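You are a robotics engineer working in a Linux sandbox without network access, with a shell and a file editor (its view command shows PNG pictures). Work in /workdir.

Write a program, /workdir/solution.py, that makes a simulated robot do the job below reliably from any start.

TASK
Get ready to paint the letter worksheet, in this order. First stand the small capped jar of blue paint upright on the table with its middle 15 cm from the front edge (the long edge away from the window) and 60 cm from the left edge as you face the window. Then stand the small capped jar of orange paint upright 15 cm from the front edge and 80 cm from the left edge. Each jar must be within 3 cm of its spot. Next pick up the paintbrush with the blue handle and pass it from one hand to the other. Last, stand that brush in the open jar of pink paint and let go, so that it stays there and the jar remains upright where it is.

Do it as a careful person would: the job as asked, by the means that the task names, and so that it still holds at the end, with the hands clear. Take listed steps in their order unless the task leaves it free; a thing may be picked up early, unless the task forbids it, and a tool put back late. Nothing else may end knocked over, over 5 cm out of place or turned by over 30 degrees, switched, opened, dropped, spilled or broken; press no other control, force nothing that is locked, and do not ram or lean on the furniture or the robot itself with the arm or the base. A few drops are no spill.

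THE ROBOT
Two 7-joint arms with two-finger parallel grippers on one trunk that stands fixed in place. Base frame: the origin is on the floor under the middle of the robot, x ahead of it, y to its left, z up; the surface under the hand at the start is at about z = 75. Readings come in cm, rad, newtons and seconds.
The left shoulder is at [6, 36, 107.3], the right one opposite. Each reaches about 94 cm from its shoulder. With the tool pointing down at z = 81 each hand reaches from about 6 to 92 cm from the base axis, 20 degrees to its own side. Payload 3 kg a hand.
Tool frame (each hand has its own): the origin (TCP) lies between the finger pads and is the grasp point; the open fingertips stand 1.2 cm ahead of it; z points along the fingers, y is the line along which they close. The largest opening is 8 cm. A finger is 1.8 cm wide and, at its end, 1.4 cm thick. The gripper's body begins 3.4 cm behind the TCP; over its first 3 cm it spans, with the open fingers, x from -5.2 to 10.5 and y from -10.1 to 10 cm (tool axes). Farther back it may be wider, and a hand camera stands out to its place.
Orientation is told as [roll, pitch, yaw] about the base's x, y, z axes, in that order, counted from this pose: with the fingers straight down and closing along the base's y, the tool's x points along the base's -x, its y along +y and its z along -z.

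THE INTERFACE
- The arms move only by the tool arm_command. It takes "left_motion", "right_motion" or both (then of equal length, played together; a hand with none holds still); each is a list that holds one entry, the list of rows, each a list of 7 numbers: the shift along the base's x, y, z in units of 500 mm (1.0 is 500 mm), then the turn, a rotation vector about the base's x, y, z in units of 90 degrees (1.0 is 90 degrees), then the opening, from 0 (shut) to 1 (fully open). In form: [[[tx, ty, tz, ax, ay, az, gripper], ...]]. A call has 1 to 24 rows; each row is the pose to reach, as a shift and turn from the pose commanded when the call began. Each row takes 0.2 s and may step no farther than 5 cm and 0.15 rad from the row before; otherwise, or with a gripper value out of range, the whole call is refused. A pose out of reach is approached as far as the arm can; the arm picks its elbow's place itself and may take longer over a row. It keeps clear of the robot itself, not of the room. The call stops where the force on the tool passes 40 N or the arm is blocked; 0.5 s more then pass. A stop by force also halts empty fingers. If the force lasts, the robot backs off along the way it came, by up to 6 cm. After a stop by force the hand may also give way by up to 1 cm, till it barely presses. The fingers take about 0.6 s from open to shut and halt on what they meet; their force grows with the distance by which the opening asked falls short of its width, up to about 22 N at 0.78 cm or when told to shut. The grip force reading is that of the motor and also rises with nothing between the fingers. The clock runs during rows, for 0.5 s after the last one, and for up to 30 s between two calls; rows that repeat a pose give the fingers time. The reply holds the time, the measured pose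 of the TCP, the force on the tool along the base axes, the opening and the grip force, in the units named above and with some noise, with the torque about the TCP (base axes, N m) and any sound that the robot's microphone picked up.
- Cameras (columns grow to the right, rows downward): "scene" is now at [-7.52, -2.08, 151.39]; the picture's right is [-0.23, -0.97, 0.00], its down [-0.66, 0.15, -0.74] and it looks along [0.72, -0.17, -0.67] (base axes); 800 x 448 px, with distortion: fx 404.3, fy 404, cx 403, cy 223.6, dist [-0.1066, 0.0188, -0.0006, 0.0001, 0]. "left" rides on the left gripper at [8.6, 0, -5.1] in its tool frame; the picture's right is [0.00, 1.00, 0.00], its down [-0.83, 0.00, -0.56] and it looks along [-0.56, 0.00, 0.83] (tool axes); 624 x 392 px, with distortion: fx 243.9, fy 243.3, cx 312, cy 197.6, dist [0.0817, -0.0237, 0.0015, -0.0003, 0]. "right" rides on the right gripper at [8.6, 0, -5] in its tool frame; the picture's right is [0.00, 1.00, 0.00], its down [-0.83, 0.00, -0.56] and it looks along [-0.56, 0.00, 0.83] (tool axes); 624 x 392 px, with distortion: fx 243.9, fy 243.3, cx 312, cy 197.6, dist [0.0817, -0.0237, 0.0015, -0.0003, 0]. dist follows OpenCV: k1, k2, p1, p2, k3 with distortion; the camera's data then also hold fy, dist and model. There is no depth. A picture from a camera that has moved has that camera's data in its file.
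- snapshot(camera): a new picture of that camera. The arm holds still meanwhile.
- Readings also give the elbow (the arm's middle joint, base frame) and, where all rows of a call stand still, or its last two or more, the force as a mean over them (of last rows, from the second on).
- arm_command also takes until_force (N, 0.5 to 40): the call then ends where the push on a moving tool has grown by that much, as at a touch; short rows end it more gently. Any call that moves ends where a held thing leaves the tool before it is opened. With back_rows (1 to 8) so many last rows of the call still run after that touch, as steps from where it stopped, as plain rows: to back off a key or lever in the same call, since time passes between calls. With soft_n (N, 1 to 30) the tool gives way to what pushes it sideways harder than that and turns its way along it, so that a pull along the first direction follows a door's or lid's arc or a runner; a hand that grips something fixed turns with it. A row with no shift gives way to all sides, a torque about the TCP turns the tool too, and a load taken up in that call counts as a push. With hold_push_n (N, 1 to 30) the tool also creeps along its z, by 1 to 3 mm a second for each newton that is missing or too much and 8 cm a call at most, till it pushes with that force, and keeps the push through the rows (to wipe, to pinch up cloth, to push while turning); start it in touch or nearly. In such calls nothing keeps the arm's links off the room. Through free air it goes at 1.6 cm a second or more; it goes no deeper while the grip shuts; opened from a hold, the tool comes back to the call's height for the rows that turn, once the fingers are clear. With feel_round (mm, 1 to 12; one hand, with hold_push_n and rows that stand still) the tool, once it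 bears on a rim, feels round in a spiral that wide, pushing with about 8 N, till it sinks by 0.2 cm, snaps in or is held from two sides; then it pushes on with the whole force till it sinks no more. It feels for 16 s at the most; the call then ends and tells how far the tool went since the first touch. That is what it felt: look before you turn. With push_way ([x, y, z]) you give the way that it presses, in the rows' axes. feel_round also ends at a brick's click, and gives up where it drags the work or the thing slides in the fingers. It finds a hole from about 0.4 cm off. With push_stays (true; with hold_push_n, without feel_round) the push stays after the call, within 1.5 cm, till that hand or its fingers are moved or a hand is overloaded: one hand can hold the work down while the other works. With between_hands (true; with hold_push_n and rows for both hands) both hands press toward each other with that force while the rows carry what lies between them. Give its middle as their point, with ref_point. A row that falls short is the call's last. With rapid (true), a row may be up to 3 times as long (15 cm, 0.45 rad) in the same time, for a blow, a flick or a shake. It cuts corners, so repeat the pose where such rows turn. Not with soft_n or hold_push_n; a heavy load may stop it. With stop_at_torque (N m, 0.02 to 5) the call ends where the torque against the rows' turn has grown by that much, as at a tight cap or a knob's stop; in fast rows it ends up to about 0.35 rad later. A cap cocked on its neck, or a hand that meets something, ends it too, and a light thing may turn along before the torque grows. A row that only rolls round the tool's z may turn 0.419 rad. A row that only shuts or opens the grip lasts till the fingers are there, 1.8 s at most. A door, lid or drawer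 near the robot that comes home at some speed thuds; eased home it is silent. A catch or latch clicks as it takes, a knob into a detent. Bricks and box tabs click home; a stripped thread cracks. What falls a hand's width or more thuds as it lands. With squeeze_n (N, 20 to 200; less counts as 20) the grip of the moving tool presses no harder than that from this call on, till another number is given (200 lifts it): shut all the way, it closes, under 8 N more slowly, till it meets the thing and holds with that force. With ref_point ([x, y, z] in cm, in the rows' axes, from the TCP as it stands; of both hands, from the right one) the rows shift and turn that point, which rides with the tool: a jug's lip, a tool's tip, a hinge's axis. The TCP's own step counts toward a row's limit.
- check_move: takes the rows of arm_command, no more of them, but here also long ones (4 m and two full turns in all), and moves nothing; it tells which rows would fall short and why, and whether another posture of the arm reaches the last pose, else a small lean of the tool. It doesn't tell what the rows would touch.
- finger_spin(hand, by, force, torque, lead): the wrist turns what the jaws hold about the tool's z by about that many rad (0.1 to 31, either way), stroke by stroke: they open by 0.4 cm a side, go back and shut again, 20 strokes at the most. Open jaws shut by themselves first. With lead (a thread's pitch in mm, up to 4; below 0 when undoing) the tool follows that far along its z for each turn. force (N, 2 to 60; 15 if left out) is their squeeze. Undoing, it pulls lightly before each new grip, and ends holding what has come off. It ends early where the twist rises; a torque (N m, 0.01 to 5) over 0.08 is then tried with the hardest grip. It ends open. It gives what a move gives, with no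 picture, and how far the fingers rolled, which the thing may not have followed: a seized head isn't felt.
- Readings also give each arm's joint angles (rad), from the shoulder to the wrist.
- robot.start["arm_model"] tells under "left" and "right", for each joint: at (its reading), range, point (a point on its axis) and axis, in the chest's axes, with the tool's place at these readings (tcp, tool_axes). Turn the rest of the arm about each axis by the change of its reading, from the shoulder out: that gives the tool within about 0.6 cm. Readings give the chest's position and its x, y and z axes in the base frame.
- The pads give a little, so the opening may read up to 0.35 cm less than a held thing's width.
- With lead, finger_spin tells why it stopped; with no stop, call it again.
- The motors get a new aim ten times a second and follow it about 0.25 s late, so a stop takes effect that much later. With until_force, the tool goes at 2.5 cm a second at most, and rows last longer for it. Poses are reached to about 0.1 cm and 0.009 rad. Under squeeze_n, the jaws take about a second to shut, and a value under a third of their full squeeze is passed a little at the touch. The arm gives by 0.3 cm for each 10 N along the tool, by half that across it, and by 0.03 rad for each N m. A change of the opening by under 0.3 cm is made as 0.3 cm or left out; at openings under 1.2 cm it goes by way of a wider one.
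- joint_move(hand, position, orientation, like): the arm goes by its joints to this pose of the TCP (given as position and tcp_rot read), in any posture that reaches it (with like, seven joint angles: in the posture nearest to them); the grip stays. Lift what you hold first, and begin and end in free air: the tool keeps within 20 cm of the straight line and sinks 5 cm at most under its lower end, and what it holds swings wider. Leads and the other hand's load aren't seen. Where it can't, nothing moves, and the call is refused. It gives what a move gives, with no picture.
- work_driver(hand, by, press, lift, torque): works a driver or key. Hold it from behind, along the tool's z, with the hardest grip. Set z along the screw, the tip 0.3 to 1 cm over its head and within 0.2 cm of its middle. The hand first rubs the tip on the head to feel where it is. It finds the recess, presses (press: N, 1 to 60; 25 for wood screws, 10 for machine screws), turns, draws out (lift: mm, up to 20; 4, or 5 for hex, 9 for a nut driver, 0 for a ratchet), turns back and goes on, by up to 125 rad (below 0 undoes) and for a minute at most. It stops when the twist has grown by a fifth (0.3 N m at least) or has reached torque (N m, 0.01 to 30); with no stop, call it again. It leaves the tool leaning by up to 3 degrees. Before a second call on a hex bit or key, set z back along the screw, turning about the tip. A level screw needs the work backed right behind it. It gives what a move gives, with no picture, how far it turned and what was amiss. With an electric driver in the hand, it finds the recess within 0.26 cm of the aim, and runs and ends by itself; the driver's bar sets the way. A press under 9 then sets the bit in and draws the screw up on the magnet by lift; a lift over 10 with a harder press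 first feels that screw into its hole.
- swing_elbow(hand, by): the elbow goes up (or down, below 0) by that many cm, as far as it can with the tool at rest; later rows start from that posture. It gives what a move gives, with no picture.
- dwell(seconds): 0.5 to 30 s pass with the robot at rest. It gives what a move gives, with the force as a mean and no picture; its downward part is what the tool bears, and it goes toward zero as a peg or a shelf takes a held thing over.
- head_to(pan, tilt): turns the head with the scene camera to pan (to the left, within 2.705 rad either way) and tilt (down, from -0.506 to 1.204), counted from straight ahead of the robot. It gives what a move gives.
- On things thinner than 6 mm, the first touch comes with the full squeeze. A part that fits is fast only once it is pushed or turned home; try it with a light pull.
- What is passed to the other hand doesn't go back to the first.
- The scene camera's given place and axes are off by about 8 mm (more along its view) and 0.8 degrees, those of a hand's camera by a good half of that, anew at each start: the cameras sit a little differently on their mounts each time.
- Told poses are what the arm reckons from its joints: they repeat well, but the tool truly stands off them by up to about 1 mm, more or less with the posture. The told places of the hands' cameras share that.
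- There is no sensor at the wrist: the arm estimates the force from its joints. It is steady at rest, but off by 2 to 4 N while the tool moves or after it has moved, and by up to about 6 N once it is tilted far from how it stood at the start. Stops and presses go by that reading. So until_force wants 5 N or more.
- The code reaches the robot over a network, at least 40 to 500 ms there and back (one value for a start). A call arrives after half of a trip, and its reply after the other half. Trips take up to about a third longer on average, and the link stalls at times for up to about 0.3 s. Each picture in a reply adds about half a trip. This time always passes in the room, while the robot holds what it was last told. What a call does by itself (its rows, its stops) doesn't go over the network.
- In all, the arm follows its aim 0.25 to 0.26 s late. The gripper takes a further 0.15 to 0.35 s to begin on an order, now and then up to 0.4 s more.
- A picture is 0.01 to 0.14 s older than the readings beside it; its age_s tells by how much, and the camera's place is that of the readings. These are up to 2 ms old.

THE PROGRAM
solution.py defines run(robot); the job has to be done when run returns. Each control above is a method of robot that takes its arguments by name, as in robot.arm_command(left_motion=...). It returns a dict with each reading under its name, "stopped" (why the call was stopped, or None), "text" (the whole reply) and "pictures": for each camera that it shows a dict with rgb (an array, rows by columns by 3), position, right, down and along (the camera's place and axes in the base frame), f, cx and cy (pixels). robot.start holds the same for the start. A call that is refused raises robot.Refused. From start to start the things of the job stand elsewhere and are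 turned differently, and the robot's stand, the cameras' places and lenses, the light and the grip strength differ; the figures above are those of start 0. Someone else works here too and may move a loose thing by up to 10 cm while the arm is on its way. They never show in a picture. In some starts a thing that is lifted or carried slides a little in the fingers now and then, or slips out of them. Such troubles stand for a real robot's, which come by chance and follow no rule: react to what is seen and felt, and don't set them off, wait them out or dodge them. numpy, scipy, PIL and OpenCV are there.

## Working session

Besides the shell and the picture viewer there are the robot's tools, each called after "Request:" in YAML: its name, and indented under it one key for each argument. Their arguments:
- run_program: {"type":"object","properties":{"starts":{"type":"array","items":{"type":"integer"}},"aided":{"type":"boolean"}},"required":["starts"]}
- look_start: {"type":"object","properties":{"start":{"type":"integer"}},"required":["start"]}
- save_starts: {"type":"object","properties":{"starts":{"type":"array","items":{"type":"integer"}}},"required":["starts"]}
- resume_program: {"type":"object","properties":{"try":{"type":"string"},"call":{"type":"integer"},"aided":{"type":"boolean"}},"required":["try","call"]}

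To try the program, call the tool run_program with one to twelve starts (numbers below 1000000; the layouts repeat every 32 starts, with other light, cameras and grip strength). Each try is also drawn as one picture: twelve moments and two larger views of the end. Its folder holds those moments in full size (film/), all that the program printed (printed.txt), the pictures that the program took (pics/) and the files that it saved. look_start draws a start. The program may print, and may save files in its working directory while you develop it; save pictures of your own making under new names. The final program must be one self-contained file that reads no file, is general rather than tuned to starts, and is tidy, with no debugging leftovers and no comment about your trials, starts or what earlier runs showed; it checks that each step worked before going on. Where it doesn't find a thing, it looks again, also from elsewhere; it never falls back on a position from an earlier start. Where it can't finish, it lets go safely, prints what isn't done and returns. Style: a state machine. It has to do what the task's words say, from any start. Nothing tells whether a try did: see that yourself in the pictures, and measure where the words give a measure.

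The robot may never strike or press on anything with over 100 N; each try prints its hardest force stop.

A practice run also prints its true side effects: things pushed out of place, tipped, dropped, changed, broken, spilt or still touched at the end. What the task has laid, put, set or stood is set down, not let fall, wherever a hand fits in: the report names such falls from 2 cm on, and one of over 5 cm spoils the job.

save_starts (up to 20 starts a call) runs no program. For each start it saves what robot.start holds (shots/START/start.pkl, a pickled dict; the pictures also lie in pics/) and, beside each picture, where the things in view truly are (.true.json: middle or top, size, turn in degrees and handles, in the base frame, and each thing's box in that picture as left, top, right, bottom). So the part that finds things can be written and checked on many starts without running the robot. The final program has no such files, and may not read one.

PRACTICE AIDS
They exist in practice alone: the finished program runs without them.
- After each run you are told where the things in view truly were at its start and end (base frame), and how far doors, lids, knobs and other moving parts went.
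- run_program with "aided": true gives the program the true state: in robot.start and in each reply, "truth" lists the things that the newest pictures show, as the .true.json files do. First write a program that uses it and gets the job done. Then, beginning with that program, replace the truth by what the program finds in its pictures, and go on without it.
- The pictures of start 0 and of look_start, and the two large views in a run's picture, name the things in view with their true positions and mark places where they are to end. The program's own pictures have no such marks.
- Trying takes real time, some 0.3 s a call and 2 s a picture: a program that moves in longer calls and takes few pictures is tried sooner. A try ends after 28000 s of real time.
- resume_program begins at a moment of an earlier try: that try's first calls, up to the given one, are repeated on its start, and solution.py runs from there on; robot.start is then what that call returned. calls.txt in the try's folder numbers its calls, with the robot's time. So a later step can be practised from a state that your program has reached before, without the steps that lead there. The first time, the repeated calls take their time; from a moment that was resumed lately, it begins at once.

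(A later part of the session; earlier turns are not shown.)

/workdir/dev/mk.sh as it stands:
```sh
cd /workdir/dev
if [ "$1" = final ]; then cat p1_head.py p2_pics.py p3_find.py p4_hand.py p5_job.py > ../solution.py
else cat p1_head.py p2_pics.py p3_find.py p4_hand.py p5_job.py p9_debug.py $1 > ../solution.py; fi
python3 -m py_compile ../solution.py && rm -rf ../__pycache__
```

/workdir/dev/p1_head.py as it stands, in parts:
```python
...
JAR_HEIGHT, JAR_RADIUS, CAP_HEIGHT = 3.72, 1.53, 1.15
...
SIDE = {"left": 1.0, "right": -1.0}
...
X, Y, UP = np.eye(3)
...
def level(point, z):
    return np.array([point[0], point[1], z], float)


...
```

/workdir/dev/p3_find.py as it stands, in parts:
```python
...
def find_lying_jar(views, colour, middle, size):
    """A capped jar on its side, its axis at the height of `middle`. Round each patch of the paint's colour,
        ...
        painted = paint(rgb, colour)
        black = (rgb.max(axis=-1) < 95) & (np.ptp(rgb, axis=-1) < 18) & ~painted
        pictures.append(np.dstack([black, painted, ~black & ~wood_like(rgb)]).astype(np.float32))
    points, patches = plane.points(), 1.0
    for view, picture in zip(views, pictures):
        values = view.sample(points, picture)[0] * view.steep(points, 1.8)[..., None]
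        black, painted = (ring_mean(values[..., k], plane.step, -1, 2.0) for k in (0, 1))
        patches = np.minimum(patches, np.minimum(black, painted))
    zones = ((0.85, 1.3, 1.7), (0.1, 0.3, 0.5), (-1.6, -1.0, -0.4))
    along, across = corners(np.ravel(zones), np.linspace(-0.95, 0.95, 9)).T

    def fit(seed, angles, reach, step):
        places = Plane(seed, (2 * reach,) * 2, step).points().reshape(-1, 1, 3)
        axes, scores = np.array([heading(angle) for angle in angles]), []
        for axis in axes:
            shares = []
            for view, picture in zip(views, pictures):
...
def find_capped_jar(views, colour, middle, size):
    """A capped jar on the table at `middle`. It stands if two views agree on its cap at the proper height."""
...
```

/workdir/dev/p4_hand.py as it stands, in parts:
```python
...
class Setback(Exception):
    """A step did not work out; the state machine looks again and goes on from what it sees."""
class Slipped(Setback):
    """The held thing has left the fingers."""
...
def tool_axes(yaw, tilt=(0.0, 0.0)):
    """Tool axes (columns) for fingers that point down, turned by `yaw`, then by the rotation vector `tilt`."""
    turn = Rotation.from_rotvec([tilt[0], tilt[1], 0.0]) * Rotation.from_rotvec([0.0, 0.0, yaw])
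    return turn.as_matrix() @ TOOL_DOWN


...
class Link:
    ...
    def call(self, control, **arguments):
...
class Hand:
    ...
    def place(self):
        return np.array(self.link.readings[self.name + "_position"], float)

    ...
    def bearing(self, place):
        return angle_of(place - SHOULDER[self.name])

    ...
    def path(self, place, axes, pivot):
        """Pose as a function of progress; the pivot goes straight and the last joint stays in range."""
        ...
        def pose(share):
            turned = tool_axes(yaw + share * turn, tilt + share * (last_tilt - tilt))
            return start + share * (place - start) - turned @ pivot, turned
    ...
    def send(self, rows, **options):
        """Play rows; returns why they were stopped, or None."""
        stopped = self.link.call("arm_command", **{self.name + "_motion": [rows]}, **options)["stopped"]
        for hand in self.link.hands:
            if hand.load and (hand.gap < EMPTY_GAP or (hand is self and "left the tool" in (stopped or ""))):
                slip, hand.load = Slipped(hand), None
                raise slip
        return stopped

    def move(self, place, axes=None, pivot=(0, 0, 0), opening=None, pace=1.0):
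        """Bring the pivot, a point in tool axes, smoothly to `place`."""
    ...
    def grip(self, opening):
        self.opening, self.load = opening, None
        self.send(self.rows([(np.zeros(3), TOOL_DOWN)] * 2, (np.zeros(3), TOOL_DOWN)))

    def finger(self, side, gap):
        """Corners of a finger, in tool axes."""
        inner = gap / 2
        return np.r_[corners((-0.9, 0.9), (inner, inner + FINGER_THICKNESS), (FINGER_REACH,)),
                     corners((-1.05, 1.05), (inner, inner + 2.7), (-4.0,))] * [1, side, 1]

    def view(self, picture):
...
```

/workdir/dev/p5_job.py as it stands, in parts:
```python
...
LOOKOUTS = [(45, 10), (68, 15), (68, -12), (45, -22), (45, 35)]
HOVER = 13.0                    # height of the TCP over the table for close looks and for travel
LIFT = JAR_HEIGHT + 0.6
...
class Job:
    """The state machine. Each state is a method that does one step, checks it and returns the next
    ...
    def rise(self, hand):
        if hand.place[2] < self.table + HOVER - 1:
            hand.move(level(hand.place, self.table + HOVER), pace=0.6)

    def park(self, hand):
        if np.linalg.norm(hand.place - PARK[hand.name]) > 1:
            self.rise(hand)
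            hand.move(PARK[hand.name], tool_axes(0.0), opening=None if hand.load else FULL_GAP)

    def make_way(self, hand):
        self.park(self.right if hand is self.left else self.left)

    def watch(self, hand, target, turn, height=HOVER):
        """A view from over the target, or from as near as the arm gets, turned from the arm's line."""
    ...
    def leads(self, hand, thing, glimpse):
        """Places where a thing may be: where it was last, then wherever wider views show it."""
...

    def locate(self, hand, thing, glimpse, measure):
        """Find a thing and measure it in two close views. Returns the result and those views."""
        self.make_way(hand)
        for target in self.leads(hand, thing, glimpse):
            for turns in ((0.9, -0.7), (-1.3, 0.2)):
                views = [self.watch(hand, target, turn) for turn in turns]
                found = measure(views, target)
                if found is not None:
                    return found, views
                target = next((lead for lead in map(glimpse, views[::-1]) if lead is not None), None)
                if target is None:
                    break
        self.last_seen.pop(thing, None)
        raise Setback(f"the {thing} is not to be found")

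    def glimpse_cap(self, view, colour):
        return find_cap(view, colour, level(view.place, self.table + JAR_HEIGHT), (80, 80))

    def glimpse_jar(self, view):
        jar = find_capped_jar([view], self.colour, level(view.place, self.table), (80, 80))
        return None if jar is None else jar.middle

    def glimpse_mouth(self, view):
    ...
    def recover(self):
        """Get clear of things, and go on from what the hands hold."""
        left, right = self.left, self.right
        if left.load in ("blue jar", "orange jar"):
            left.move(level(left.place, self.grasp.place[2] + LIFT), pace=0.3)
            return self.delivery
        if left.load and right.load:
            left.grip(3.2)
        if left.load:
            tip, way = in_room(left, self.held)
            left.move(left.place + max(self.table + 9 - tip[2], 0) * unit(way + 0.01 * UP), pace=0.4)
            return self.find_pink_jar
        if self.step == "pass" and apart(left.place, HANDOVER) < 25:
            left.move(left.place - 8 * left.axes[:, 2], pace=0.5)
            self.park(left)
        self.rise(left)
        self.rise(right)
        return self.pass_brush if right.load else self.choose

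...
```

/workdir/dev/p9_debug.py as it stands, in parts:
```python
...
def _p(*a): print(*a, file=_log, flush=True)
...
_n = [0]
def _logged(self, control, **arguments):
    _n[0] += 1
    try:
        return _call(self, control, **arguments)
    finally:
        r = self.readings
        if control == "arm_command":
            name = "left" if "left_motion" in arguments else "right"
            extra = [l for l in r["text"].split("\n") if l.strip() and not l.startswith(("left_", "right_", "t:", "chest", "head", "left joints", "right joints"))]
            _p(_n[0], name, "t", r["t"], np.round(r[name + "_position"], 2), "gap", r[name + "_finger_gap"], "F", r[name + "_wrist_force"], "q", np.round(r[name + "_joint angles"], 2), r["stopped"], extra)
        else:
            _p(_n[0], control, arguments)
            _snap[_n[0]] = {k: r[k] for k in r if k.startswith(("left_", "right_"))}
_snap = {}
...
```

View /tmp/z.png

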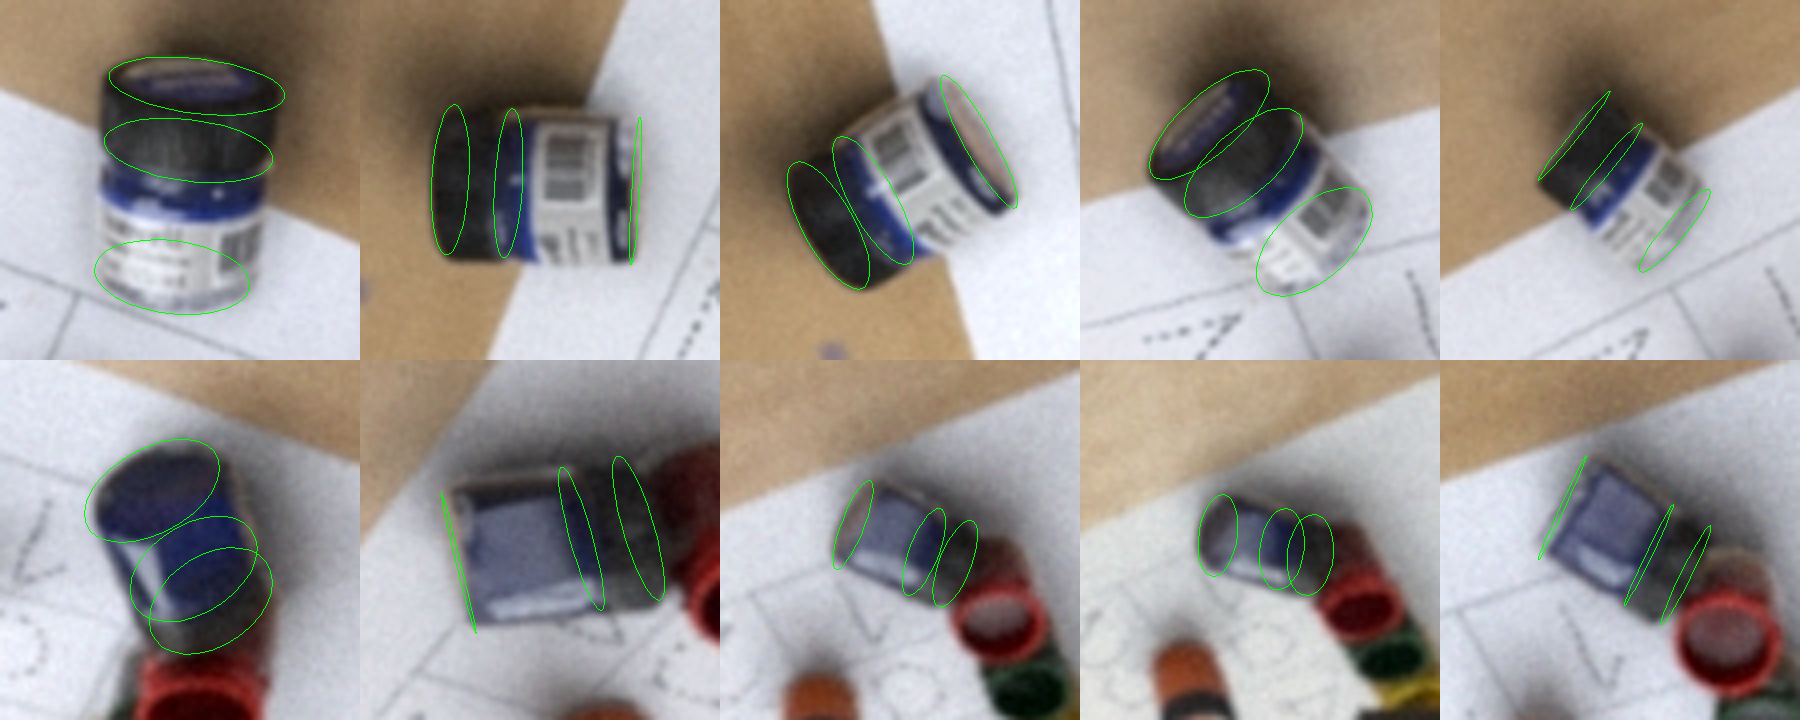

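```bash
cd /workdir/dev; python3 - <<'E'
s=open('p3_find.py').read()
s=s.replace("zones = ((0.85, 1.3, 1.7), (0.1, 0.3, 0.5), (-1.6, -1.0, -0.4))","zones = ((0.75, 1.25, 1.7), (0.0, 0.2, 0.4), (-1.6, -1.05, -0.5))")
open('p3_find.py','w').write(s)
s=open('p5_job.py').read()
a=s.index('    def locate('); b=s.index('    def glimpse_cap')
s=s[:a]+'''    def locate(self, hand, thing, glimpse, measure):
        """Find a thing and measure it in close views from several sides. Returns the result and those views."""
        self.make_way(hand)
        for target in self.leads(hand, thing, glimpse):
            views, sighted = [], False
            for turn in CLOSE_LOOKS:
                views = views[-2:] + [self.watch(hand, target, SIDE[hand.name] * turn)]
                found = measure(views, target)
                if found is not None:
                    return found, views
                lead = glimpse(views[-1])
                if lead is not None:
                    target, sighted = lead, True
                elif len(views) > 1 and not sighted:
                    break
        self.last_seen.pop(thing, None)
        raise Setback(f"the {thing} is not to be found")

'''+s[b:]
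s=s.replace('''        jar = find_capped_jar([view], self.colour, level(view.place, self.table), (80, 80))
        return None if jar is None else jar.middle
''','''        cap = self.glimpse_cap(view, self.colour)
        if cap is not None:
            return cap
        jar = find_lying_jar([view], self.colour, level(view.place, self.table + JAR_RADIUS), (80, 80))
        return None if jar is None else jar.middle
''')
s=s.replace('''HOVER = 13.0 ''','''CLOSE_LOOKS = (0.9, -0.7, -2.3, -1.4, 0.2, 1.6)    # turns of the hand from the arm's line
HOVER = 13.0 ''')
s=s.replace('''        self.rise(left)
        self.rise(right)
        return self.pass_brush''','''        for hand in self.link.hands:
            self.rise(hand)
            hand.raise_elbow()
        return self.pass_brush''')
open('p5_job.py','w').write(s)
s=open('p4_hand.py').read()
s=s.replace('''    def finger(self, side, gap):''','''    def raise_elbow(self):
        """Bring the elbow back on top if many moves have let it drift aside."""
        if abs(self.link.readings[self.name + "_joint angles"][2]) > 0.7:
            self.link.call("swing_elbow", hand=self.name, by=30)

    def finger(self, side, gap):''')
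open('p4_hand.py','w').write(s)
s=open('p9_debug.py').read()
s=s.replace('''            _p(_n[0], control, arguments)
''','''            _p(_n[0], control, arguments, *([r["left_joint angles"], r["right_joint angles"], r["text"][:150]] if control == "swing_elbow" else []))
''')
open('p9_debug.py','w').write(s)
E
cat > x_drop.py <<'E'


# dev only: drop things on purpose
import zlib as _z
DROP_JARS, DROP_BRUSH = True, True
_rng = [None]; _did = set()
_init = Job.__init__
def _i(self, robot):
    _init(self, robot); _rng[0] = np.random.default_rng(_z.crc32(np.asarray(robot.start["pictures"]["left"]["rgb"]).tobytes()))
Job.__init__ = _i
def _drop(hand):
    slip = Slipped(hand); hand.grip(hand.gap + 1.5); print("DROP", slip.thing, np.round(hand.place, 1)); raise slip
_sdj = Job.set_down_jar
def set_down_jar(self):
    if DROP_JARS and self.step not in _did:
        _did.add(self.step); r = _rng[0]; h = self.left
        share = r.choice([0.0, 0.15, 0.3, r.uniform(0, 1)])
        p = h.place + share * (level(self.spots[self.colour], h.place[2]) - h.place)
        h.move(p + 0.5 * UP, h.axes @ Rotation.from_rotvec([0, -r.choice([0.75, 0.75, -0.45]), 0]).as_matrix(), pace=0.5)
        _drop(h)
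    return _sdj(self)
Job.set_down_jar = set_down_jar
_fpj = Job.find_pink_jar
def find_pink_jar(self):
    if DROP_BRUSH and "b" not in _did:
        _did.add("b"); r = _rng[0]; h = self.left
        self.park(self.right)
        goal = level(self.last_seen["pink jar"], self.table + self.held.tip[2] + 11)
        h.move(*h.path(goal, tool_axes(h.bearing(goal)), np.zeros(3))(r.uniform(0.05, 1.0)))
        _drop(h)
    return _fpj(self)
Job.find_pink_jar = find_pink_jar
E
sh mk.sh x_drop.py
```

```text
(no output)
```

Request:
run_program:
  starts: [1,2,5,6,7,8]

```text
start 1: the program ran to its end; ended at 917 s after 415 calls; force stops 0; side effects: none; picture: runs/012_start1/film.png
truly, at the start (base frame, cm): 
truly, at the end (base frame, cm): paint jar middle [49.1, 16.7, 76.8], turned -53.0 degrees; painting table top [75.0, 5.0, 75.0], turned -90.0 degrees; paint jar middle [49.0, -3.2, 76.8], turned -170.0 degrees; round brush middle [43.7, -27.3, 75.3], turned -108.0 degrees; paint jar middle [80.5, 14.5, 76.8], turned -87.0 degrees; number block middle [64.9, 48.0, 76.7], turned -93.0 degrees; number block middle [64.5, 54.2, 76.7], turned -78.0 degrees; number block middle [64.9, 60.4, 76.7], turned -95.0 degrees; crayon middle [68.0, 40.5, 75.4], turned 3.0 degrees; letter block middle [71.0, 48.6, 76.7], turned -86.0 degrees; crayon middle [68.6, 38.1, 75.4], turned -4.0 degrees; jar cap middle [49.1, 16.7, 78.3], turned -53.0 degrees; crayon middle [68.0, 35.7, 75.4], turned 2.0 degrees; shape worksheet middle [72.5, -45.0, 75.0], its own corners [[61.5, -30.5, 75.0], [62.5, -60.2, 75.0], [83.5, -59.5, 75.0], [82.5, -29.8, 75.0]], 100% lying open; letter block middle [71.4, 54.8, 76.7], turned -99.0 degrees; crayon middle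 [68.6, 33.3, 75.4], turned -2.0 degrees
pick_jar: the left hand lost the blue jar
pick_jar: the left hand lost the blue jar
DROP blue jar [54.2 13.9 82.4]
set_down_jar: the left hand lost the blue jar
set_down_jar: the left hand fell short of its pose
DROP brush [54.1 -7.5 96. ]
find_pink_jar: the left hand lost the brush
find_pink_jar: the pink jar is not to be found
find_pink_jar: the pink jar is not to be found
find_pink_jar: the pink jar is not to be found
find_pink_jar: the pink jar is not to be found
find_pink_jar: the pink jar is not to be found
find_pink_jar: the pink jar is not to be found
find_pink_jar: the pink jar is not to be found
find_pink_jar: the pink jar is not to be found
Not done: brush in jar, check

start 2: the program ran to its end; ended at 963 s after 381 calls; force stops 0; side effects: none; picture: runs/012_start2/film.png
truly, at the start (base frame, cm): 
truly, at the end (base frame, cm): paint jar middle [49.2, 11.8, 76.8], turned 64.0 degrees; painting table top [75.0, 0.0, 75.0], turned -90.0 degrees; paint jar middle [50.6, -9.0, 76.8], turned -112.0 degrees; round brush middle [44.2, -26.2, 75.3], turned -108.0 degrees; paint jar middle [78.9, 8.7, 76.8], turned -90.0 degrees; number block middle [64.5, 49.2, 76.7], turned -78.0 degrees; number block middle [64.9, 43.0, 76.7], turned -93.0 degrees; number block middle [64.9, 55.4, 76.7], turned -95.0 degrees; letter block middle [71.0, 43.6, 76.7], turned -86.0 degrees; crayon middle [68.0, 35.5, 75.4], turned 3.0 degrees; letter block middle [71.4, 49.8, 76.7], turned -99.0 degrees; letter block middle [71.0, 56.0, 76.7], turned -83.0 degrees; shape worksheet middle [72.5, -50.0, 75.0], its own corners [[61.5, -35.5, 75.0], [62.5, -65.2, 75.0], [83.5, -64.5, 75.0], [82.5,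 -34.8, 75.0]], 100% lying open; crayon middle [68.6, 33.1, 75.4], turned -4.0 degrees; crayon middle [68.0, 30.7, 75.4], turned 2.0 degrees; crayon middle [68.6, 28.3, 75.4], turned -2.0 degrees
DROP blue jar [67.   2.4 82.5]
set_down_jar: the left hand lost the blue jar
pick_lying_jar: the left hand lost the blue jar
set_down_jar: the left hand fell short of its pose
DROP brush [60.4 -4.3 97.2]
find_pink_jar: the left hand lost the brush
find_pink_jar: the left hand lost the brush
find_pink_jar: the left hand lost the brush
pick_brush: the left hand lost the brush
find_pink_jar: the pink jar is not to be found
find_pink_jar: the pink jar is not to be found
find_pink_jar: the pink jar is not to be found
find_pink_jar: the pink jar is not to be found
find_pink_jar: the pink jar is not to be found
Not done: brush in jar, check

start 5: the program ran to its end; ended at 262 s after 116 calls; force stops 0; side effects: jar orange tipped; picture: runs/012_start5/film.png
truly, at the start (base frame, cm): 
truly, at the end (base frame, cm): 
DROP blue jar [62.   2.4 82.4]
set_down_jar: the left hand lost the blue jar
set_down_jar: the left hand lost the blue jar
DROP orange jar [60.4 -2.1 82.4]
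set_down_jar: the left hand lost the orange jar
find_jar: the left hand fell short of its pose
find_jar: the left hand fell short of its pose
find_jar: the left hand fell short of its pose
find_jar: the left hand fell short of its pose
find_jar: the left hand fell short of its pose
find_jar: the left hand fell short of its pose
find_jar: the left hand fell short of its pose
find_jar: the left hand fell short of its pose
give_up: the left hand fell short of its pose
Not done: orange jar, pass, brush in jar, check

start 6: the program ran to its end; ended at 241 s after 110 calls; force stops 0; side effects: jar orange tipped; picture: runs/012_start6/film.png
truly, at the start (base frame, cm): 
truly, at the end (base frame, cm): 
DROP blue jar [66.8  2.4 82.4]
set_down_jar: the left hand lost the blue jar
DROP orange jar [60.1 -4.  82.4]
set_down_jar: the left hand lost the orange jar
find_jar: the left hand fell short of its pose
find_jar: the left hand fell short of its pose
find_jar: the left hand fell short of its pose
find_jar: the left hand fell short of its pose
find_jar: the left hand fell short of its pose
find_jar: the left hand fell short of its pose
find_jar: the left hand fell short of its pose
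find_jar: the left hand fell short of its pose
give_up: the left hand fell short of its pose
Not done: orange jar, pass, brush in jar, check

start 7: the program ran to its end; ended at 528 s after 248 calls; force stops 0; side effects: brush is still touched; picture: runs/012_start7/film.png
truly, at the start (base frame, cm): 
truly, at the end (base frame, cm): paint jar middle [44.2, 16.9, 76.8], turned 21.0 degrees; painting table top [70.0, 5.0, 75.0], turned -90.0 degrees; paint jar middle [42.7, -2.9, 76.8], turned 152.0 degrees; round brush middle [37.2, 48.0, 98.6], turned -180.0 degrees; paint jar middle [73.9, 13.6, 76.8], turned -90.0 degrees; number block middle [59.9, 48.0, 76.7], turned -93.0 degrees; number block middle [59.5, 54.2, 76.7], turned -78.0 degrees; number block middle [59.9, 60.4, 76.7], turned -95.0 degrees; crayon middle [63.0, 40.5, 75.4], turned 3.0 degrees; letter block middle [66.0, 48.6, 76.7], turned -86.0 degrees; crayon middle [63.6, 38.1, 75.4], turned -4.0 degrees; crayon middle [63.0, 35.7, 75.4], turned 2.0 degrees; shape worksheet middle [67.5, -45.0, 75.0], its own corners [[56.5, -30.5, 75.0], [57.5, -60.2, 75.0], [78.5, -59.5, 75.0], [77.5, -29.8, 75.0]], 100% lying open; letter block middle [66.4, 54.8, 76.7], turned -99.0 degrees; crayon middle [63.6, 33.3, 75.4], turned -2.0 degrees; letter block middle [66.0, 61.0, 76.7], turned -83.0 degrees
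DROP blue jar [59.2  8.9 82.4]
set_down_jar: the left hand lost the blue jar
set_down_jar: the left hand fell short of its pose
DROP brush [63.3  2.7 98.9]
find_pink_jar: the left hand lost the brush
find_pink_jar: the left hand fell short of its pose
find_pink_jar: the left hand fell short of its pose
find_pink_jar: the left hand fell short of its pose
find_pink_jar: the left hand fell short of its pose
find_pink_jar: the left hand fell short of its pose
find_pink_jar: the left hand fell short of its pose
find_pink_jar: the left hand fell short of its pose
find_pink_jar: the left hand fell short of its pose
give_up: the left hand fell short of its pose
Not done: brush in jar, check

start 8: the program ran to its end; ended at 1041 s after 384 calls; force stops 0; side effects: none; picture: runs/012_start8/film.png
truly, at the start (base frame, cm): 
truly, at the end (base frame, cm): paint jar middle [39.0, 21.8, 76.8], turned 25.0 degrees; painting table top [65.0, 10.0, 75.0], turned -90.0 degrees; paint jar middle [39.1, 1.8, 76.8], turned -149.0 degrees; round brush middle [70.6, 15.0, 83.3], turned 100.0 degrees; paint jar middle [70.1, 18.8, 76.8], turned 83.0 degrees; number block middle [54.9, 53.0, 76.7], turned -93.0 degrees; number block middle [54.5, 59.2, 76.7], turned -78.0 degrees; crayon middle [58.0, 45.5, 75.4], turned 3.0 degrees; crayon middle [58.6, 43.1, 75.4], turned -4.0 degrees; crayon middle [58.0, 40.7, 75.4], turned 2.0 degrees; letter block middle [61.0, 53.6, 76.7], turned -86.0 degrees; crayon middle [58.6, 38.3, 75.4], turned -2.0 degrees; number block middle [54.9, 65.4, 76.7], turned -95.0 degrees; shape worksheet middle [62.5, -40.0, 75.0], its own corners [[51.5, -25.5, 75.0], [52.5, -55.2, 75.0], [73.5, -54.5, 75.0], [72.5,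 -24.8, 75.0]], 100% lying open; letter block middle [61.4, 59.8, 76.7], turned -99.0 degrees; jar cap middle [39.0, 21.8, 78.3], turned 25.0 degrees
DROP blue jar [56.9 12.4 82.5]
set_down_jar: the left hand lost the blue jar
DROP orange jar [58.7  9.2 82.5]
set_down_jar: the left hand lost the orange jar
DROP brush [62.   7.1 98.7]
find_pink_jar: the left hand lost the brush
find_pink_jar: the pink jar is not to be found
find_pink_jar: the pink jar is not to be found
find_pink_jar: the pink jar is not to be found
find_pink_jar: the pink jar is not to be found
find_pink_jar: the pink jar is not to be found
find_pink_jar: the pink jar is not to be found
The job is done.
```

```bash
cd /workdir/runs; show(){ grep -v snapshot $1/log.txt | sed -e 's/F \[[^]]*\]//' -e 's/None \[\]//' | cut -c1-$4 | sed -n $2,$3p; }; echo 5; show 012_start5 28 135 210
```

```text
5
33 left t 87.3 [61.97  2.34 82.35] gap 3.17  q [ 0.64  0.92 -0.14  1.26  0.1   1.41 -0.05] 
34 left t 88.7 [61.97  2.35 82.4 ] gap 4.67  q [ 0.64  0.92 -0.14  1.26  0.1   1.41 -0.05] 
>> recover
35 left t 90.1 [61.96  2.35 88.03] gap 4.67  q [ 0.64  0.84 -0.14  1.26  0.09  1.5  -0.05] 
>> find_jar
36 left t 92.8 [60.11  1.59 87.93] gap 7.98  q [ 0.86  0.54 -0.32  1.86  0.24  0.77  0.78] 
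38 left t 97.8 [60.23  5.19 88.  ] gap 7.98  q [ 0.54  0.47 -0.03  1.94  0.02  0.74 -0.74] 
Jar(middle=array([60.85,  3.17, 76.86]), axis=array([0., 0., 1.]))
>> pick_jar
>> choose_grasp
40 left t 102.3 [60.88  3.14 88.06] gap 4.58  q [ 0.75  0.52 -0.23  1.87  0.17  0.77  0.34] 
[60.85  3.17 77.6 ] -0.09 [0. 0.] 4.6 0.02 room 0.74
41 left t 105.5 [60.82  3.22 81.52] gap 4.58  q [ 0.73  0.64 -0.2   1.86  0.2   0.65  0.32] 
43 left t 109.5 [60.84  3.21 77.64] gap 4.58  q [ 0.71  0.73 -0.18  1.84  0.22  0.6   0.31] 
44 left t 111.4 [60.83  3.21 77.64] gap 3.17  q [ 0.71  0.73 -0.18  1.84  0.22  0.6   0.31] 
45 left t 113.0 [60.84  3.18 82.  ] gap 3.17  q [ 0.75  0.64 -0.22  1.86  0.22  0.66  0.31] 
>> set_down_jar
46 left t 113.6 [60.62  3.28 81.91] gap 2.19  q [ 0.75  0.64 -0.22  1.87  0.22  0.66  0.31] stopped in row 1 (left hand): the held thing left the tool; the commanded pose is now the measured one ['stopped in ro
!! set_down_jar the left hand lost the blue jar
>> recover
47 left t 115.0 [60.62  3.31 87.96] gap 0.0  q [ 0.77  0.52 -0.24  1.88  0.18  0.76  0.34] 
>> find_jar
48 left t 116.6 [58.71  2.55 88.  ] gap 7.96  q [ 0.87  0.5  -0.32  1.93  0.22  0.74  0.79] 
50 left t 121.5 [60.23  5.43 88.03] gap 7.96  q [ 0.56  0.47 -0.05  1.94  0.03  0.73 -0.75] 
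Jar(middle=array([60.79,  3.47, 76.86]), axis=array([0., 0., 1.]))
>> pick_jar
>> choose_grasp
52 left t 126.4 [60.72  3.5  87.95] gap 4.55  q [ 0.77  0.52 -0.25  1.88  0.18  0.77  0.48] 
[60.79  3.47 77.6 ] 0.06 [0. 0.] 4.6 0.03 room 0.84
53 left t 129.6 [60.84  3.44 81.68] gap 4.55  q [ 0.77  0.65 -0.24  1.86  0.24  0.66  0.45] 
55 left t 133.8 [60.78  3.48 77.57] gap 4.55  q [ 0.74  0.73 -0.22  1.84  0.26  0.6   0.44] 
56 left t 135.2 [60.78  3.49 77.58] gap 3.22  q [ 0.75  0.73 -0.22  1.84  0.26  0.6   0.44] 
57 left t 136.8 [60.76  3.45 81.88] gap 3.22  q [ 0.76  0.64 -0.24  1.87  0.23  0.66  0.45] 
>> set_down_jar
58 left t 140.6 [44.32 11.84 81.92] gap 3.22  q [ 0.85  0.26 -0.25  2.54  0.19  0.35  0.49] 
59 left t 143.6 [44.24 11.8  79.1 ] gap 3.22  q [ 0.84  0.34 -0.23  2.53  0.28  0.29  0.43] 
60 left t 149.0 [44.28 11.82 77.53] gap 3.22  q [ 0.82  0.39 -0.2   2.51  0.31  0.26  0.4 ] stopped in row 24 (left hand): the force on the tool changed by as much as was asked; the commanded pose now lies on t
61 left t 150.4 [44.28 11.82 77.53] gap 4.6  q [ 0.82  0.39 -0.2   2.51  0.31  0.26  0.4 ] 
62 left t 151.9 [44.26 11.78 81.52] gap 4.6  q [ 0.87  0.27 -0.27  2.54  0.22  0.35  0.47] 
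>> find_jar
63 left t 153.3 [44.28 11.87 88.01] gap 4.6  q [ 0.91  0.08 -0.34  2.56  0.06  0.51  0.59] 
64 left t 154.5 [42.41 11.12 87.98] gap 8.0  q [ 0.94  0.05 -0.34  2.6   0.03  0.5   0.92] 
66 left t 159.4 [43.7  13.7  88.04] gap 8.0  q [ 0.81  0.04 -0.27  2.61  0.01  0.5  -0.74] 
Jar(middle=array([44.29, 11.76, 76.86]), axis=array([0., 0., 1.]))
>> find_jar
68 left t 163.8 [65.43 -0.03 87.96] gap 8.0  q [ 0.9   0.72 -0.43  1.6   0.36  0.9   0.72] 
70 left t 168.7 [66.66  2.57 87.99] gap 8.0  q [ 0.65  0.67 -0.18  1.61  0.14  0.87 -0.8 ] 
Jar(middle=array([67.28,  0.59, 76.86]), axis=array([0., 0., 1.]))
>> pick_jar
>> choose_grasp
72 left t 172.2 [67.21  0.56 88.01] gap 4.6  q [ 0.76  0.72 -0.28  1.54  0.23  0.91 -0.12] 
[67.28  0.59 77.6 ] -0.52 [0. 0.] 4.6 0.0 room 0.76
73 left t 175.4 [67.32  0.66 81.6 ] gap 4.6  q [ 0.73  0.83 -0.25  1.52  0.25  0.81 -0.14] 
75 left t 179.6 [67.31  0.56 77.64] gap 4.6  q [ 0.74  0.91 -0.26  1.5   0.29  0.77 -0.15] 
76 left t 180.8 [67.3   0.56 77.63] gap 3.17  q [ 0.74  0.91 -0.26  1.5   0.29  0.77 -0.15] 
77 left t 182.4 [67.29  0.56 81.91] gap 3.17  q [ 0.74  0.83 -0.27  1.52  0.26  0.82 -0.14] 
78 left t 187.6 [66.11  0.14 81.96] gap 3.17  q [ 0.6   0.74 -0.07  1.69  0.08  0.59 -1.08] 
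79 left t 192.7 [64.99 -0.33 82.11] gap 3.17  q [ 0.42  0.7   0.13  1.82 -0.23  0.38 -1.9 ] 
80 left t 197.9 [63.82 -0.76 82.2 ] gap 3.17  q [ 0.3   0.7   0.23  1.9  -0.61  0.22 -2.65] 
81 left t 203.1 [62.68 -1.22 82.28] gap 3.17  q [ 0.3   0.7   0.18  1.92 -1.06  0.07 -3.26] 
82 left t 208.3 [61.53 -1.64 82.32] gap 3.17  q [ 0.49  0.7  -0.04  1.8  -1.79 -0.06 -3.48] 
83 left t 213.5 [60.43 -2.08 82.43] gap 3.17  q [ 0.61  0.69 -0.05  1.73 -2.7   0.03 -3.54] 
84 left t 214.8 [60.43 -2.09 82.43] gap 4.67  q [ 0.61  0.69 -0.05  1.73 -2.7   0.03 -3.54] 
>> recover
85 left t 216.2 [60.43 -2.15 88.04] gap 4.67  q [ 0.69  0.59 -0.16  1.74 -2.65 -0.07 -3.55] 
>> find_jar
86 left t 220.8 [59.93 -2.17 87.99] gap 7.98  q [ 1.13  0.81 -0.8   1.65 -1.98 -0.51 -2.17] 
87 left t 224.2 [59.41 -2.23 87.87] gap 7.98  q [ 0.82  0.79 -0.3   1.38 -2.85 -0.57 -0.18] None ['left hand out of reach, approached as far as the arm can: row 14 (row 14: joint 5, 6 at its end (1 is at the sh
88 left t 225.8 [59.1  -2.11 87.71] gap 7.98  q [ 0.83  0.79 -0.31  1.38 -2.87 -0.57  0.05] None ['left hand out of reach, approached as far as the arm can: row 5 (row 5: joint 5, 6 at its end (1 is at the shou
89 left t 227.2 [58.98 -1.88 87.6 ] gap 7.98  q [ 0.88  0.8  -0.37  1.39 -2.84 -0.57  0.16] None ['left hand out of reach, approached as far as the arm can: row 4 (row 4: joint 5, 6 at its end (1 is at the shou
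90 left t 228.8 [58.79 -1.76 87.44] gap 7.98  q [ 0.86  0.79 -0.34  1.4  -2.86 -0.57  0.37] None ['left hand out of reach, approached as far as the arm can: row 5 (row 5: joint 5, 6 at its end (1 is at the shou
91 left t 230.2 [58.56 -1.67 87.36] gap 7.98  q [ 0.89  0.79 -0.38  1.41 -2.84 -0.57  0.45] None ['left hand out of reach, approached as far as the arm can: row 4 (row 4: joint 5, 6 at its end (1 is at the shou
!! find_jar the left hand fell short of its pose
>> recover
>> find_jar
92 left t 231.6 [58.47 -1.61 87.24] gap 7.98  q [ 0.89  0.79 -0.37  1.41 -2.85 -0.57  0.6 ] None ['left hand out of reach, approached as far as the arm can: row 4 (row 4: joint 5, 6 at its end (1 is at the shou
93 left t 232.7 [58.32 -1.56 87.38] gap 7.98  q [ 0.91  0.79 -0.4   1.42 -2.84 -0.57  0.65] None ['left hand out of reach, approached as far as the arm can: row 3 (row 3: joint 5, 6 at its end (1 is at the shou
94 left t 233.9 [58.25 -1.51 87.25] gap 7.98  q [ 0.92  0.8  -0.42  1.42 -2.81 -0.58  0.7 ] None ['left hand out of reach, approached as far as the arm can: row 3 (row 3: joint 5, 6 at its end (1 is at the shou
95 left t 235.1 [58.19 -1.44 87.43] gap 7.98  q [ 0.94  0.79 -0.44  1.43 -2.8  -0.57  0.75] None ['left hand out of reach, approached as far as the arm can: row 3 (row 3: joint 5, 6 at its end (1 is at the shou
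!! find_jar the left hand fell short of its pose
>> recover
>> find_jar
96 left t 236.5 [58.04 -1.29 87.41] gap 7.98  q [ 0.92  0.79 -0.42  1.43 -2.82 -0.58  0.89] None ['left hand out of reach, approached as far as the arm can: row 4 (row 4: joint 5, 6 at its end (1 is at the shou
97 left t 237.7 [57.97 -1.26 87.57] gap 7.98  q [ 0.94  0.78 -0.44  1.44 -2.8  -0.57  0.92] None ['left hand out of reach, approached as far as the arm can: row 3 (row 3: joint 5, 6 at its end (1 is at the shou
98 left t 238.9 [57.91 -1.24 87.46] gap 7.98  q [ 0.92  0.78 -0.4   1.44 -2.85 -0.57  1.02] None ['left hand out of reach, approached as far as the arm can: row 3 (row 3: joint 5, 6 at its end (1 is at the shou
99 left t 240.1 [57.79 -1.13 87.66] gap 7.98  q [ 0.94  0.78 -0.43  1.45 -2.84 -0.57  1.07] None ['left hand out of reach, approached as far as the arm can: row 3 (row 3: joint 5, 6 at its end (1 is at the shou
!! find_jar the left hand fell short of its pose
>> recover
>> find_jar
100 left t 241.4 [57.66 -1.05 87.64] gap 7.98  q [ 0.91  0.77 -0.38  1.45 -2.87 -0.57  1.21] None ['left hand out of reach, approached as far as the arm can: row 4 (row 4: joint 5, 6 at its end (1 is at the sho
101 left t 242.6 [57.52 -1.01 87.73] gap 7.98  q [ 0.93  0.77 -0.41  1.46 -2.86 -0.57  1.26] None ['left hand out of reach, approached as far as the arm can: row 3 (row 3: joint 5, 6 at its end (1 is at the sho
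102 left t 243.8 [57.51 -0.96 87.69] gap 7.98  q [ 0.94  0.77 -0.42  1.46 -2.84 -0.58  1.3 ] None ['left hand out of reach, approached as far as the arm can: row 3 (row 3: joint 5, 6 at its end (1 is at the sho
103 left t 245.0 [57.38 -0.87 87.93] gap 7.98  q [ 0.96  0.76 -0.45  1.47 -2.82 -0.57  1.34] None ['left hand out of reach, approached as far as the arm can: row 3 (row 3: joint 5, 6 at its end (1 is at the sho
!! find_jar the left hand fell short of its pose
>> recover
>> find_jar
104 left t 246.2 [57.36 -0.78 87.77] gap 7.98  q [ 0.93  0.76 -0.41  1.47 -2.86 -0.57  1.45] None ['left hand out of reach, approached as far as the arm can: row 3 (row 3: joint 5, 6 at its end (1 is at the sho
105 left t 247.4 [57.23 -0.77 87.93] gap 7.98  q [ 0.94  0.76 -0.43  1.47 -2.84 -0.58  1.48] None ['left hand out of reach, approached as far as the arm can: row 3 (row 3: joint 5, 6 at its end (1 is at the sho
106 left t 248.6 [57.17 -0.72 87.87] gap 7.98  q [ 0.96  0.76 -0.44  1.48 -2.82 -0.57  1.53] None ['left hand out of reach, approached as far as the arm can: row 3 (row 3: joint 5, 6 at its end (1 is at the sho
107 left t 249.8 [57.06 -0.67 88.02] gap 7.98  q [ 0.96  0.75 -0.46  1.49 -2.8  -0.57  1.56] None ['left hand out of reach, approached as far as the arm can: row 3 (row 3: joint 5, 6 at its end (1 is at the sho
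!! find_jar the left hand fell short of its pose
>> recover
>> find_jar
108 left t 250.9 [57.04 -0.63 87.92] gap 7.98  q [ 0.94  0.75 -0.42  1.48 -2.86 -0.57  1.67] None ['left hand out of reach, approached as far as the arm can: row 3 (row 3: joint 5, 6 at its end (1 is at the sho
109 left t 252.3 [56.98 -0.54 87.95] gap 7.98  q [ 0.95  0.75 -0.44  1.49 -2.84 -0.57  1.71] None ['left hand out of reach, approached as far as the arm can: row 3 (row 3: joint 5, 6 at its end (1 is at the sho
110 left t 253.7 [56.93 -0.52 87.87] gap 7.98  q [ 0.96  0.75 -0.45  1.49 -2.81 -0.58  1.76] None ['left hand out of reach, approached as far as the arm can: row 4 (row 4: joint 5, 6 at its end (1 is at the sho
!! find_jar the left hand fell short of its pose
>> recover
```

```bash
cd /workdir/runs; cat > /workdir/dev/lg <<'E'
#!/bin/sh
# lg run from-pattern nlines
grep -v snapshot /workdir/runs/$1/log.txt | sed -e 's/F \[[^]]*\]//' -e 's/None \[\]//' -e 's/stopped in row \([0-9]*\) ([a-z]* hand): the force on the tool changed.*/TOUCH \1/' -e 's/approached as far as the arm can: //' -e 's/the commanded pose.*//' | cut -c1-190 | awk -v a="$2" -v n="$3" '($1==a){f=1} f&&n-->0'
E
chmod +x /workdir/dev/lg; grep -n '!!' 012_start7/log.txt 012_start1/log.txt 012_start2/log.txt| cut -c1-100 | head -30; /workdir/dev/lg 012_start7 33 75
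```

```text
012_start7/log.txt:238:!! find_pink_jar the left hand fell short of its pose
012_start7/log.txt:252:!! find_pink_jar the left hand fell short of its pose
012_start7/log.txt:266:!! find_pink_jar the left hand fell short of its pose
012_start7/log.txt:278:!! find_pink_jar the left hand fell short of its pose
012_start7/log.txt:290:!! find_pink_jar the left hand fell short of its pose
012_start7/log.txt:304:!! find_pink_jar the left hand fell short of its pose
012_start7/log.txt:316:!! find_pink_jar the left hand fell short of its pose
012_start7/log.txt:330:!! find_pink_jar the left hand fell short of its pose
012_start1/log.txt:40:!! pick_jar the left hand lost the blue jar
012_start1/log.txt:58:!! pick_jar the left hand lost the blue jar
012_start1/log.txt:309:!! find_pink_jar the pink jar is not to be found
012_start1/log.txt:337:!! find_pink_jar the pink jar is not to be found
012_start1/log.txt:365:!! find_pink_jar the pink jar is not to be found
012_start1/log.txt:393:!! find_pink_jar the pink jar is not to be found
012_start1/log.txt:421:!! find_pink_jar the pink jar is not to be found
012_start1/log.txt:449:!! find_pink_jar the pink jar is not to be found
012_start1/log.txt:477:!! find_pink_jar the pink jar is not to be found
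012_start1/log.txt:505:!! find_pink_jar the pink jar is not to be found
012_start2/log.txt:95:!! pick_lying_jar the left hand lost the blue jar
012_start2/log.txt:277:!! find_pink_jar the left hand lost the brush
012_start2/log.txt:319:!! find_pink_jar the left hand lost the brush
012_start2/log.txt:340:!! pick_brush the left hand lost the brush
012_start2/log.txt:382:!! find_pink_jar the pink jar is not to be found
012_start2/log.txt:406:!! find_pink_jar the pink jar is not to be found
012_start2/log.txt:430:!! find_pink_jar the pink jar is not to be found
012_start2/log.txt:456:!! find_pink_jar the pink jar is not to be found
012_start2/log.txt:480:!! find_pink_jar the pink jar is not to be found
33 left t 89.3 [59.32  8.89 82.36] gap 3.17  q [ 1.47  0.82 -0.9   2.12  2.42  0.41 -1.84] 
34 left t 90.7 [59.23  8.89 82.39] gap 4.65  q [ 1.48  0.82 -0.9   2.13  2.42  0.41 -1.84] 
>> recover
35 left t 92.1 [59.23  8.96 88.03] gap 4.65  q [ 1.5   0.66 -0.94  2.16  2.26  0.32 -1.78] 
36 swing_elbow {'hand': 'left', 'by': 30} [1.143, 0.494, -0.579, 2.087, 2.442, 0.145, -2.159] [0.375, -0.579, -0.639, 2.672, -0.401, 0.995, 0.047] t: 93.4
left_position: [59.26, 8.92, 88.06]
left_tcp_rot: [-0.002, -0.747, -0.47]
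left_wrist_force: [-0.7, -1.0, -0.4]
left_wrist_torque: [0.08, -0.03
>> find_jar
37 left t 97.0 [57.49  7.95 87.95] gap 7.96  q [ 1.3   0.56 -0.83  2.05  0.59  0.78  0.54] 
39 left t 101.7 [56.67 11.64 88.04] gap 7.96  q [ 1.    0.38 -0.55  2.17  0.32  0.66 -0.96] 
41 left t 106.3 [59.49 10.35 88.02] gap 7.96  q [ 0.72  0.41 -0.28  2.06  0.18  0.69 -2.44] 
Jar(middle=array([57.5 ,  9.52, 76.54]), axis=array([-0.91,  0.41,  0.  ]))
>> pick_lying_jar
>> choose_grasp
43 left t 111.1 [58.51  9.9  88.04] gap 4.55  q [ 0.92  0.43 -0.47  2.08  0.3   0.7  -1.34] 
44 left t 114.3 [57.48  9.46 88.01] gap 4.55  q [ 1.16  0.47 -0.7   2.1   0.46  0.72 -0.26] 
[57.5   9.52 76.84] -0.43 [0. 0.] 4.6 0.4 room 0.81
45 left t 117.9 [57.51  9.58 80.83] gap 4.55  q [ 1.05  0.61 -0.56  2.07  0.58  0.61 -0.34] 
46 left t 122.4 [57.5   9.48 76.78] gap 4.55  q [ 1.02  0.71 -0.51  2.04  0.65  0.56 -0.39] 
47 left t 124.1 [57.5   9.5  76.88] gap 3.12  q [ 1.02  0.7  -0.51  2.04  0.65  0.56 -0.39] 
48 left t 125.7 [57.46  9.49 81.13] gap 3.12  q [ 1.06  0.61 -0.57  2.08  0.57  0.61 -0.34] 
>> move_lying_jar
49 left t 130.4 [50.91 13.13 81.2 ] gap 3.12  q [ 1.28  0.51 -0.74  2.33  0.72  0.53  0.3 ] 
50 left t 135.2 [44.26 16.81 81.18] gap 3.12  q [ 1.54  0.43 -0.92  2.56  0.85  0.46  0.96] 
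51 left t 138.2 [44.27 16.84 78.38] gap 3.12  q [ 1.44  0.51 -0.8   2.52  1.    0.43  0.86] 
52 left t 143.2 [44.28 16.77 76.85] gap 3.12  q [ 1.39  0.55 -0.74  2.5   1.06  0.42  0.81] TOUCH 22
53 left t 144.6 [44.28 16.77 76.85] gap 4.63  q [ 1.39  0.55 -0.74  2.5   1.06  0.42  0.81] 
54 left t 146.2 [44.28 16.82 80.92] gap 4.63  q [ 1.52  0.43 -0.91  2.56  0.87  0.45  0.95] 
>> find_jar
55 left t 147.6 [44.29 16.86 87.97] gap 4.63  q [ 1.99  0.26 -1.45  2.62  0.51  0.56  1.2 ] 
56 left t 149.7 [42.38 15.9  87.97] gap 8.01  q [ 2.18  0.14 -1.63  2.67  0.3   0.5   0.72] 
58 left t 154.4 [43.7  18.47 88.02] gap 8.01  q [ 2.31  0.05 -1.85  2.68  0.11  0.48 -0.81] 
60 left t 159.0 [46.3  17.51 88.04] gap 8.01  q [ 2.29 -0.17 -1.91  2.58 -0.34  0.53 -2.09] 
Jar(middle=array([44.37, 16.81, 76.54]), axis=array([-0.5 , -0.87,  0.  ]))
>> pick_lying_jar
>> choose_grasp
62 left t 163.5 [44.09 16.43 87.95] gap 4.6  q [ 2.66 -0.37 -1.94  2.48 -1.2   1.22 -0.5 ] 
[44.12 16.38 76.84] 4.19 [ 0.65 -0.37] 4.6 0.0 room 0.76
63 left t 167.1 [44.18 16.35 80.86] gap 4.6  q [ 2.7  -0.77 -2.    2.41 -1.5   1.44 -0.33] 
64 left t 171.8 [44.08 16.34 76.87] gap 4.6  q [ 2.7  -0.96 -2.04  2.38 -1.64  1.54 -0.27] 
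65 left t 173.7 [44.08 16.35 76.87] gap 3.15  q [ 2.7  -0.96 -2.04  2.38 -1.64  1.54 -0.27] 
66 left t 175.2 [44.1  16.35 81.16] gap 3.15  q [ 2.62 -0.88 -1.92  2.42 -1.56  1.55 -0.32] 
>> right_jar
67 left t 179.2 [44.08 16.38 81.15] gap 3.15  q [ 2.17 -1.06 -1.8   2.5  -1.5   1.14 -0.63] 
68 left t 183.2 [44.14 16.34 81.15] gap 3.15  q [ 1.92 -1.39 -1.87  2.46 -1.23  0.96 -1.08] 
69 left t 185.4 [44.09 16.36 79.45] gap 3.15  q [ 1.92 -1.42 -1.9   2.44 -1.28  0.96 -1.07] 
70 left t 190.3 [44.14 16.37 77.91] gap 3.15  q [ 1.94 -1.43 -1.94  2.43 -1.31  0.94 -1.08] TOUCH 22
71 left t 191.5 [44.14 16.37 77.91] gap 4.55  q [ 1.94 -1.43 -1.94  2.43 -1.31  0.94 -1.08] 
72 left t 193.1 [44.12 16.41 81.91] gap 4.55  q [ 1.9  -1.4  -1.84  2.46 -1.22  0.98 -1.08] 
>> find_jar
73 left t 194.4 [44.11 16.41 88.02] gap 4.55  q [ 1.85 -1.38 -1.69  2.49 -1.1   1.07 -1.06] 
74 left t 197.8 [43.22 15.97 88.06] gap 7.96  q [ 1.93 -0.99 -1.66  2.56 -1.06  0.9   0.28] 
75 left t 201.1 [42.27 15.47 88.04] gap 7.96  q [ 2.02 -0.56 -1.62  2.6  -0.91  0.74  1.58] 
77 left t 205.8 [43.8  18.95 88.03] gap 7.96  q [ 1.91 -0.88 -1.6   2.58 -1.17  0.98  0.05] 
Jar(middle=array([44.6 , 17.03, 76.87]), axis=array([0., 0., 1.]))
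>> pick_jar
>> choose_grasp
79 left t 209.4 [44.6  16.99 87.99] gap 4.55  q [ 2.01 -0.75 -1.65  2.54 -1.08  0.89  0.75] 
[44.6  17.03 77.61] -0.46 [0. 0.] 4.6 0.0 room 0.76
80 left t 212.6 [44.63 17.06 81.64] gap 4.55  q [ 2.2  -0.78 -1.91  2.51 -1.24  0.78  0.84] 
82 left t 216.8 [44.55 17.06 77.55] gap 4.55  q [ 2.31 -0.84 -2.06  2.47 -1.36  0.74  0.91] 
83 left t 218.6 [44.54 17.05 77.56] gap 3.2  q [ 2.31 -0.84 -2.06  2.47 -1.36  0.74  0.91] 
84 left t 220.2 [44.64 17.03 81.86] gap 3.2  q [ 2.2  -0.78 -1.9   2.51 -1.23  0.78  0.84] 
>> set_down_jar
85 left t 221.2 [44.2  16.81 81.97] gap 3.2  q [ 2.2  -0.77 -1.9   2.52 -1.23  0.78  0.85] 
86 left t 224.1 [44.19 16.79 79.15] gap 3.2  q [ 2.27 -0.81 -2.    2.49 -1.32  0.75  0.9 ] 
87 left t 229.1 [44.18 16.86 77.54] gap 3.2  q [ 2.31 -0.84 -2.05  2.48 -1.37  0.74  0.92] TOUCH 22
88 left t 230.4 [44.18 16.86 77.54] gap 4.6  q [ 2.31 -0.84 -2.05  2.48 -1.37  0.74  0.92] 
89 left t 232.0 [44.14 16.81 81.56] gap 4.6  q [ 2.2  -0.78 -1.91  2.52 -1.24  0.78  0.85] 
>> find_jar
90 left t 233.3 [44.16 16.84 88.03] gap 4.6  q [ 2.   -0.73 -1.64  2.55 -1.06  0.87  0.75] 
91 left t 235.9 [42.41 15.96 88.01] gap 8.01  q [ 2.   -0.54 -1.62  2.61 -0.9   0.72  1.57] 
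93 left t 240.8 [43.44 18.78 87.98] gap 8.01  q [ 1.92 -0.86 -1.6   2.59 -1.17  0.97  0.06] 
```

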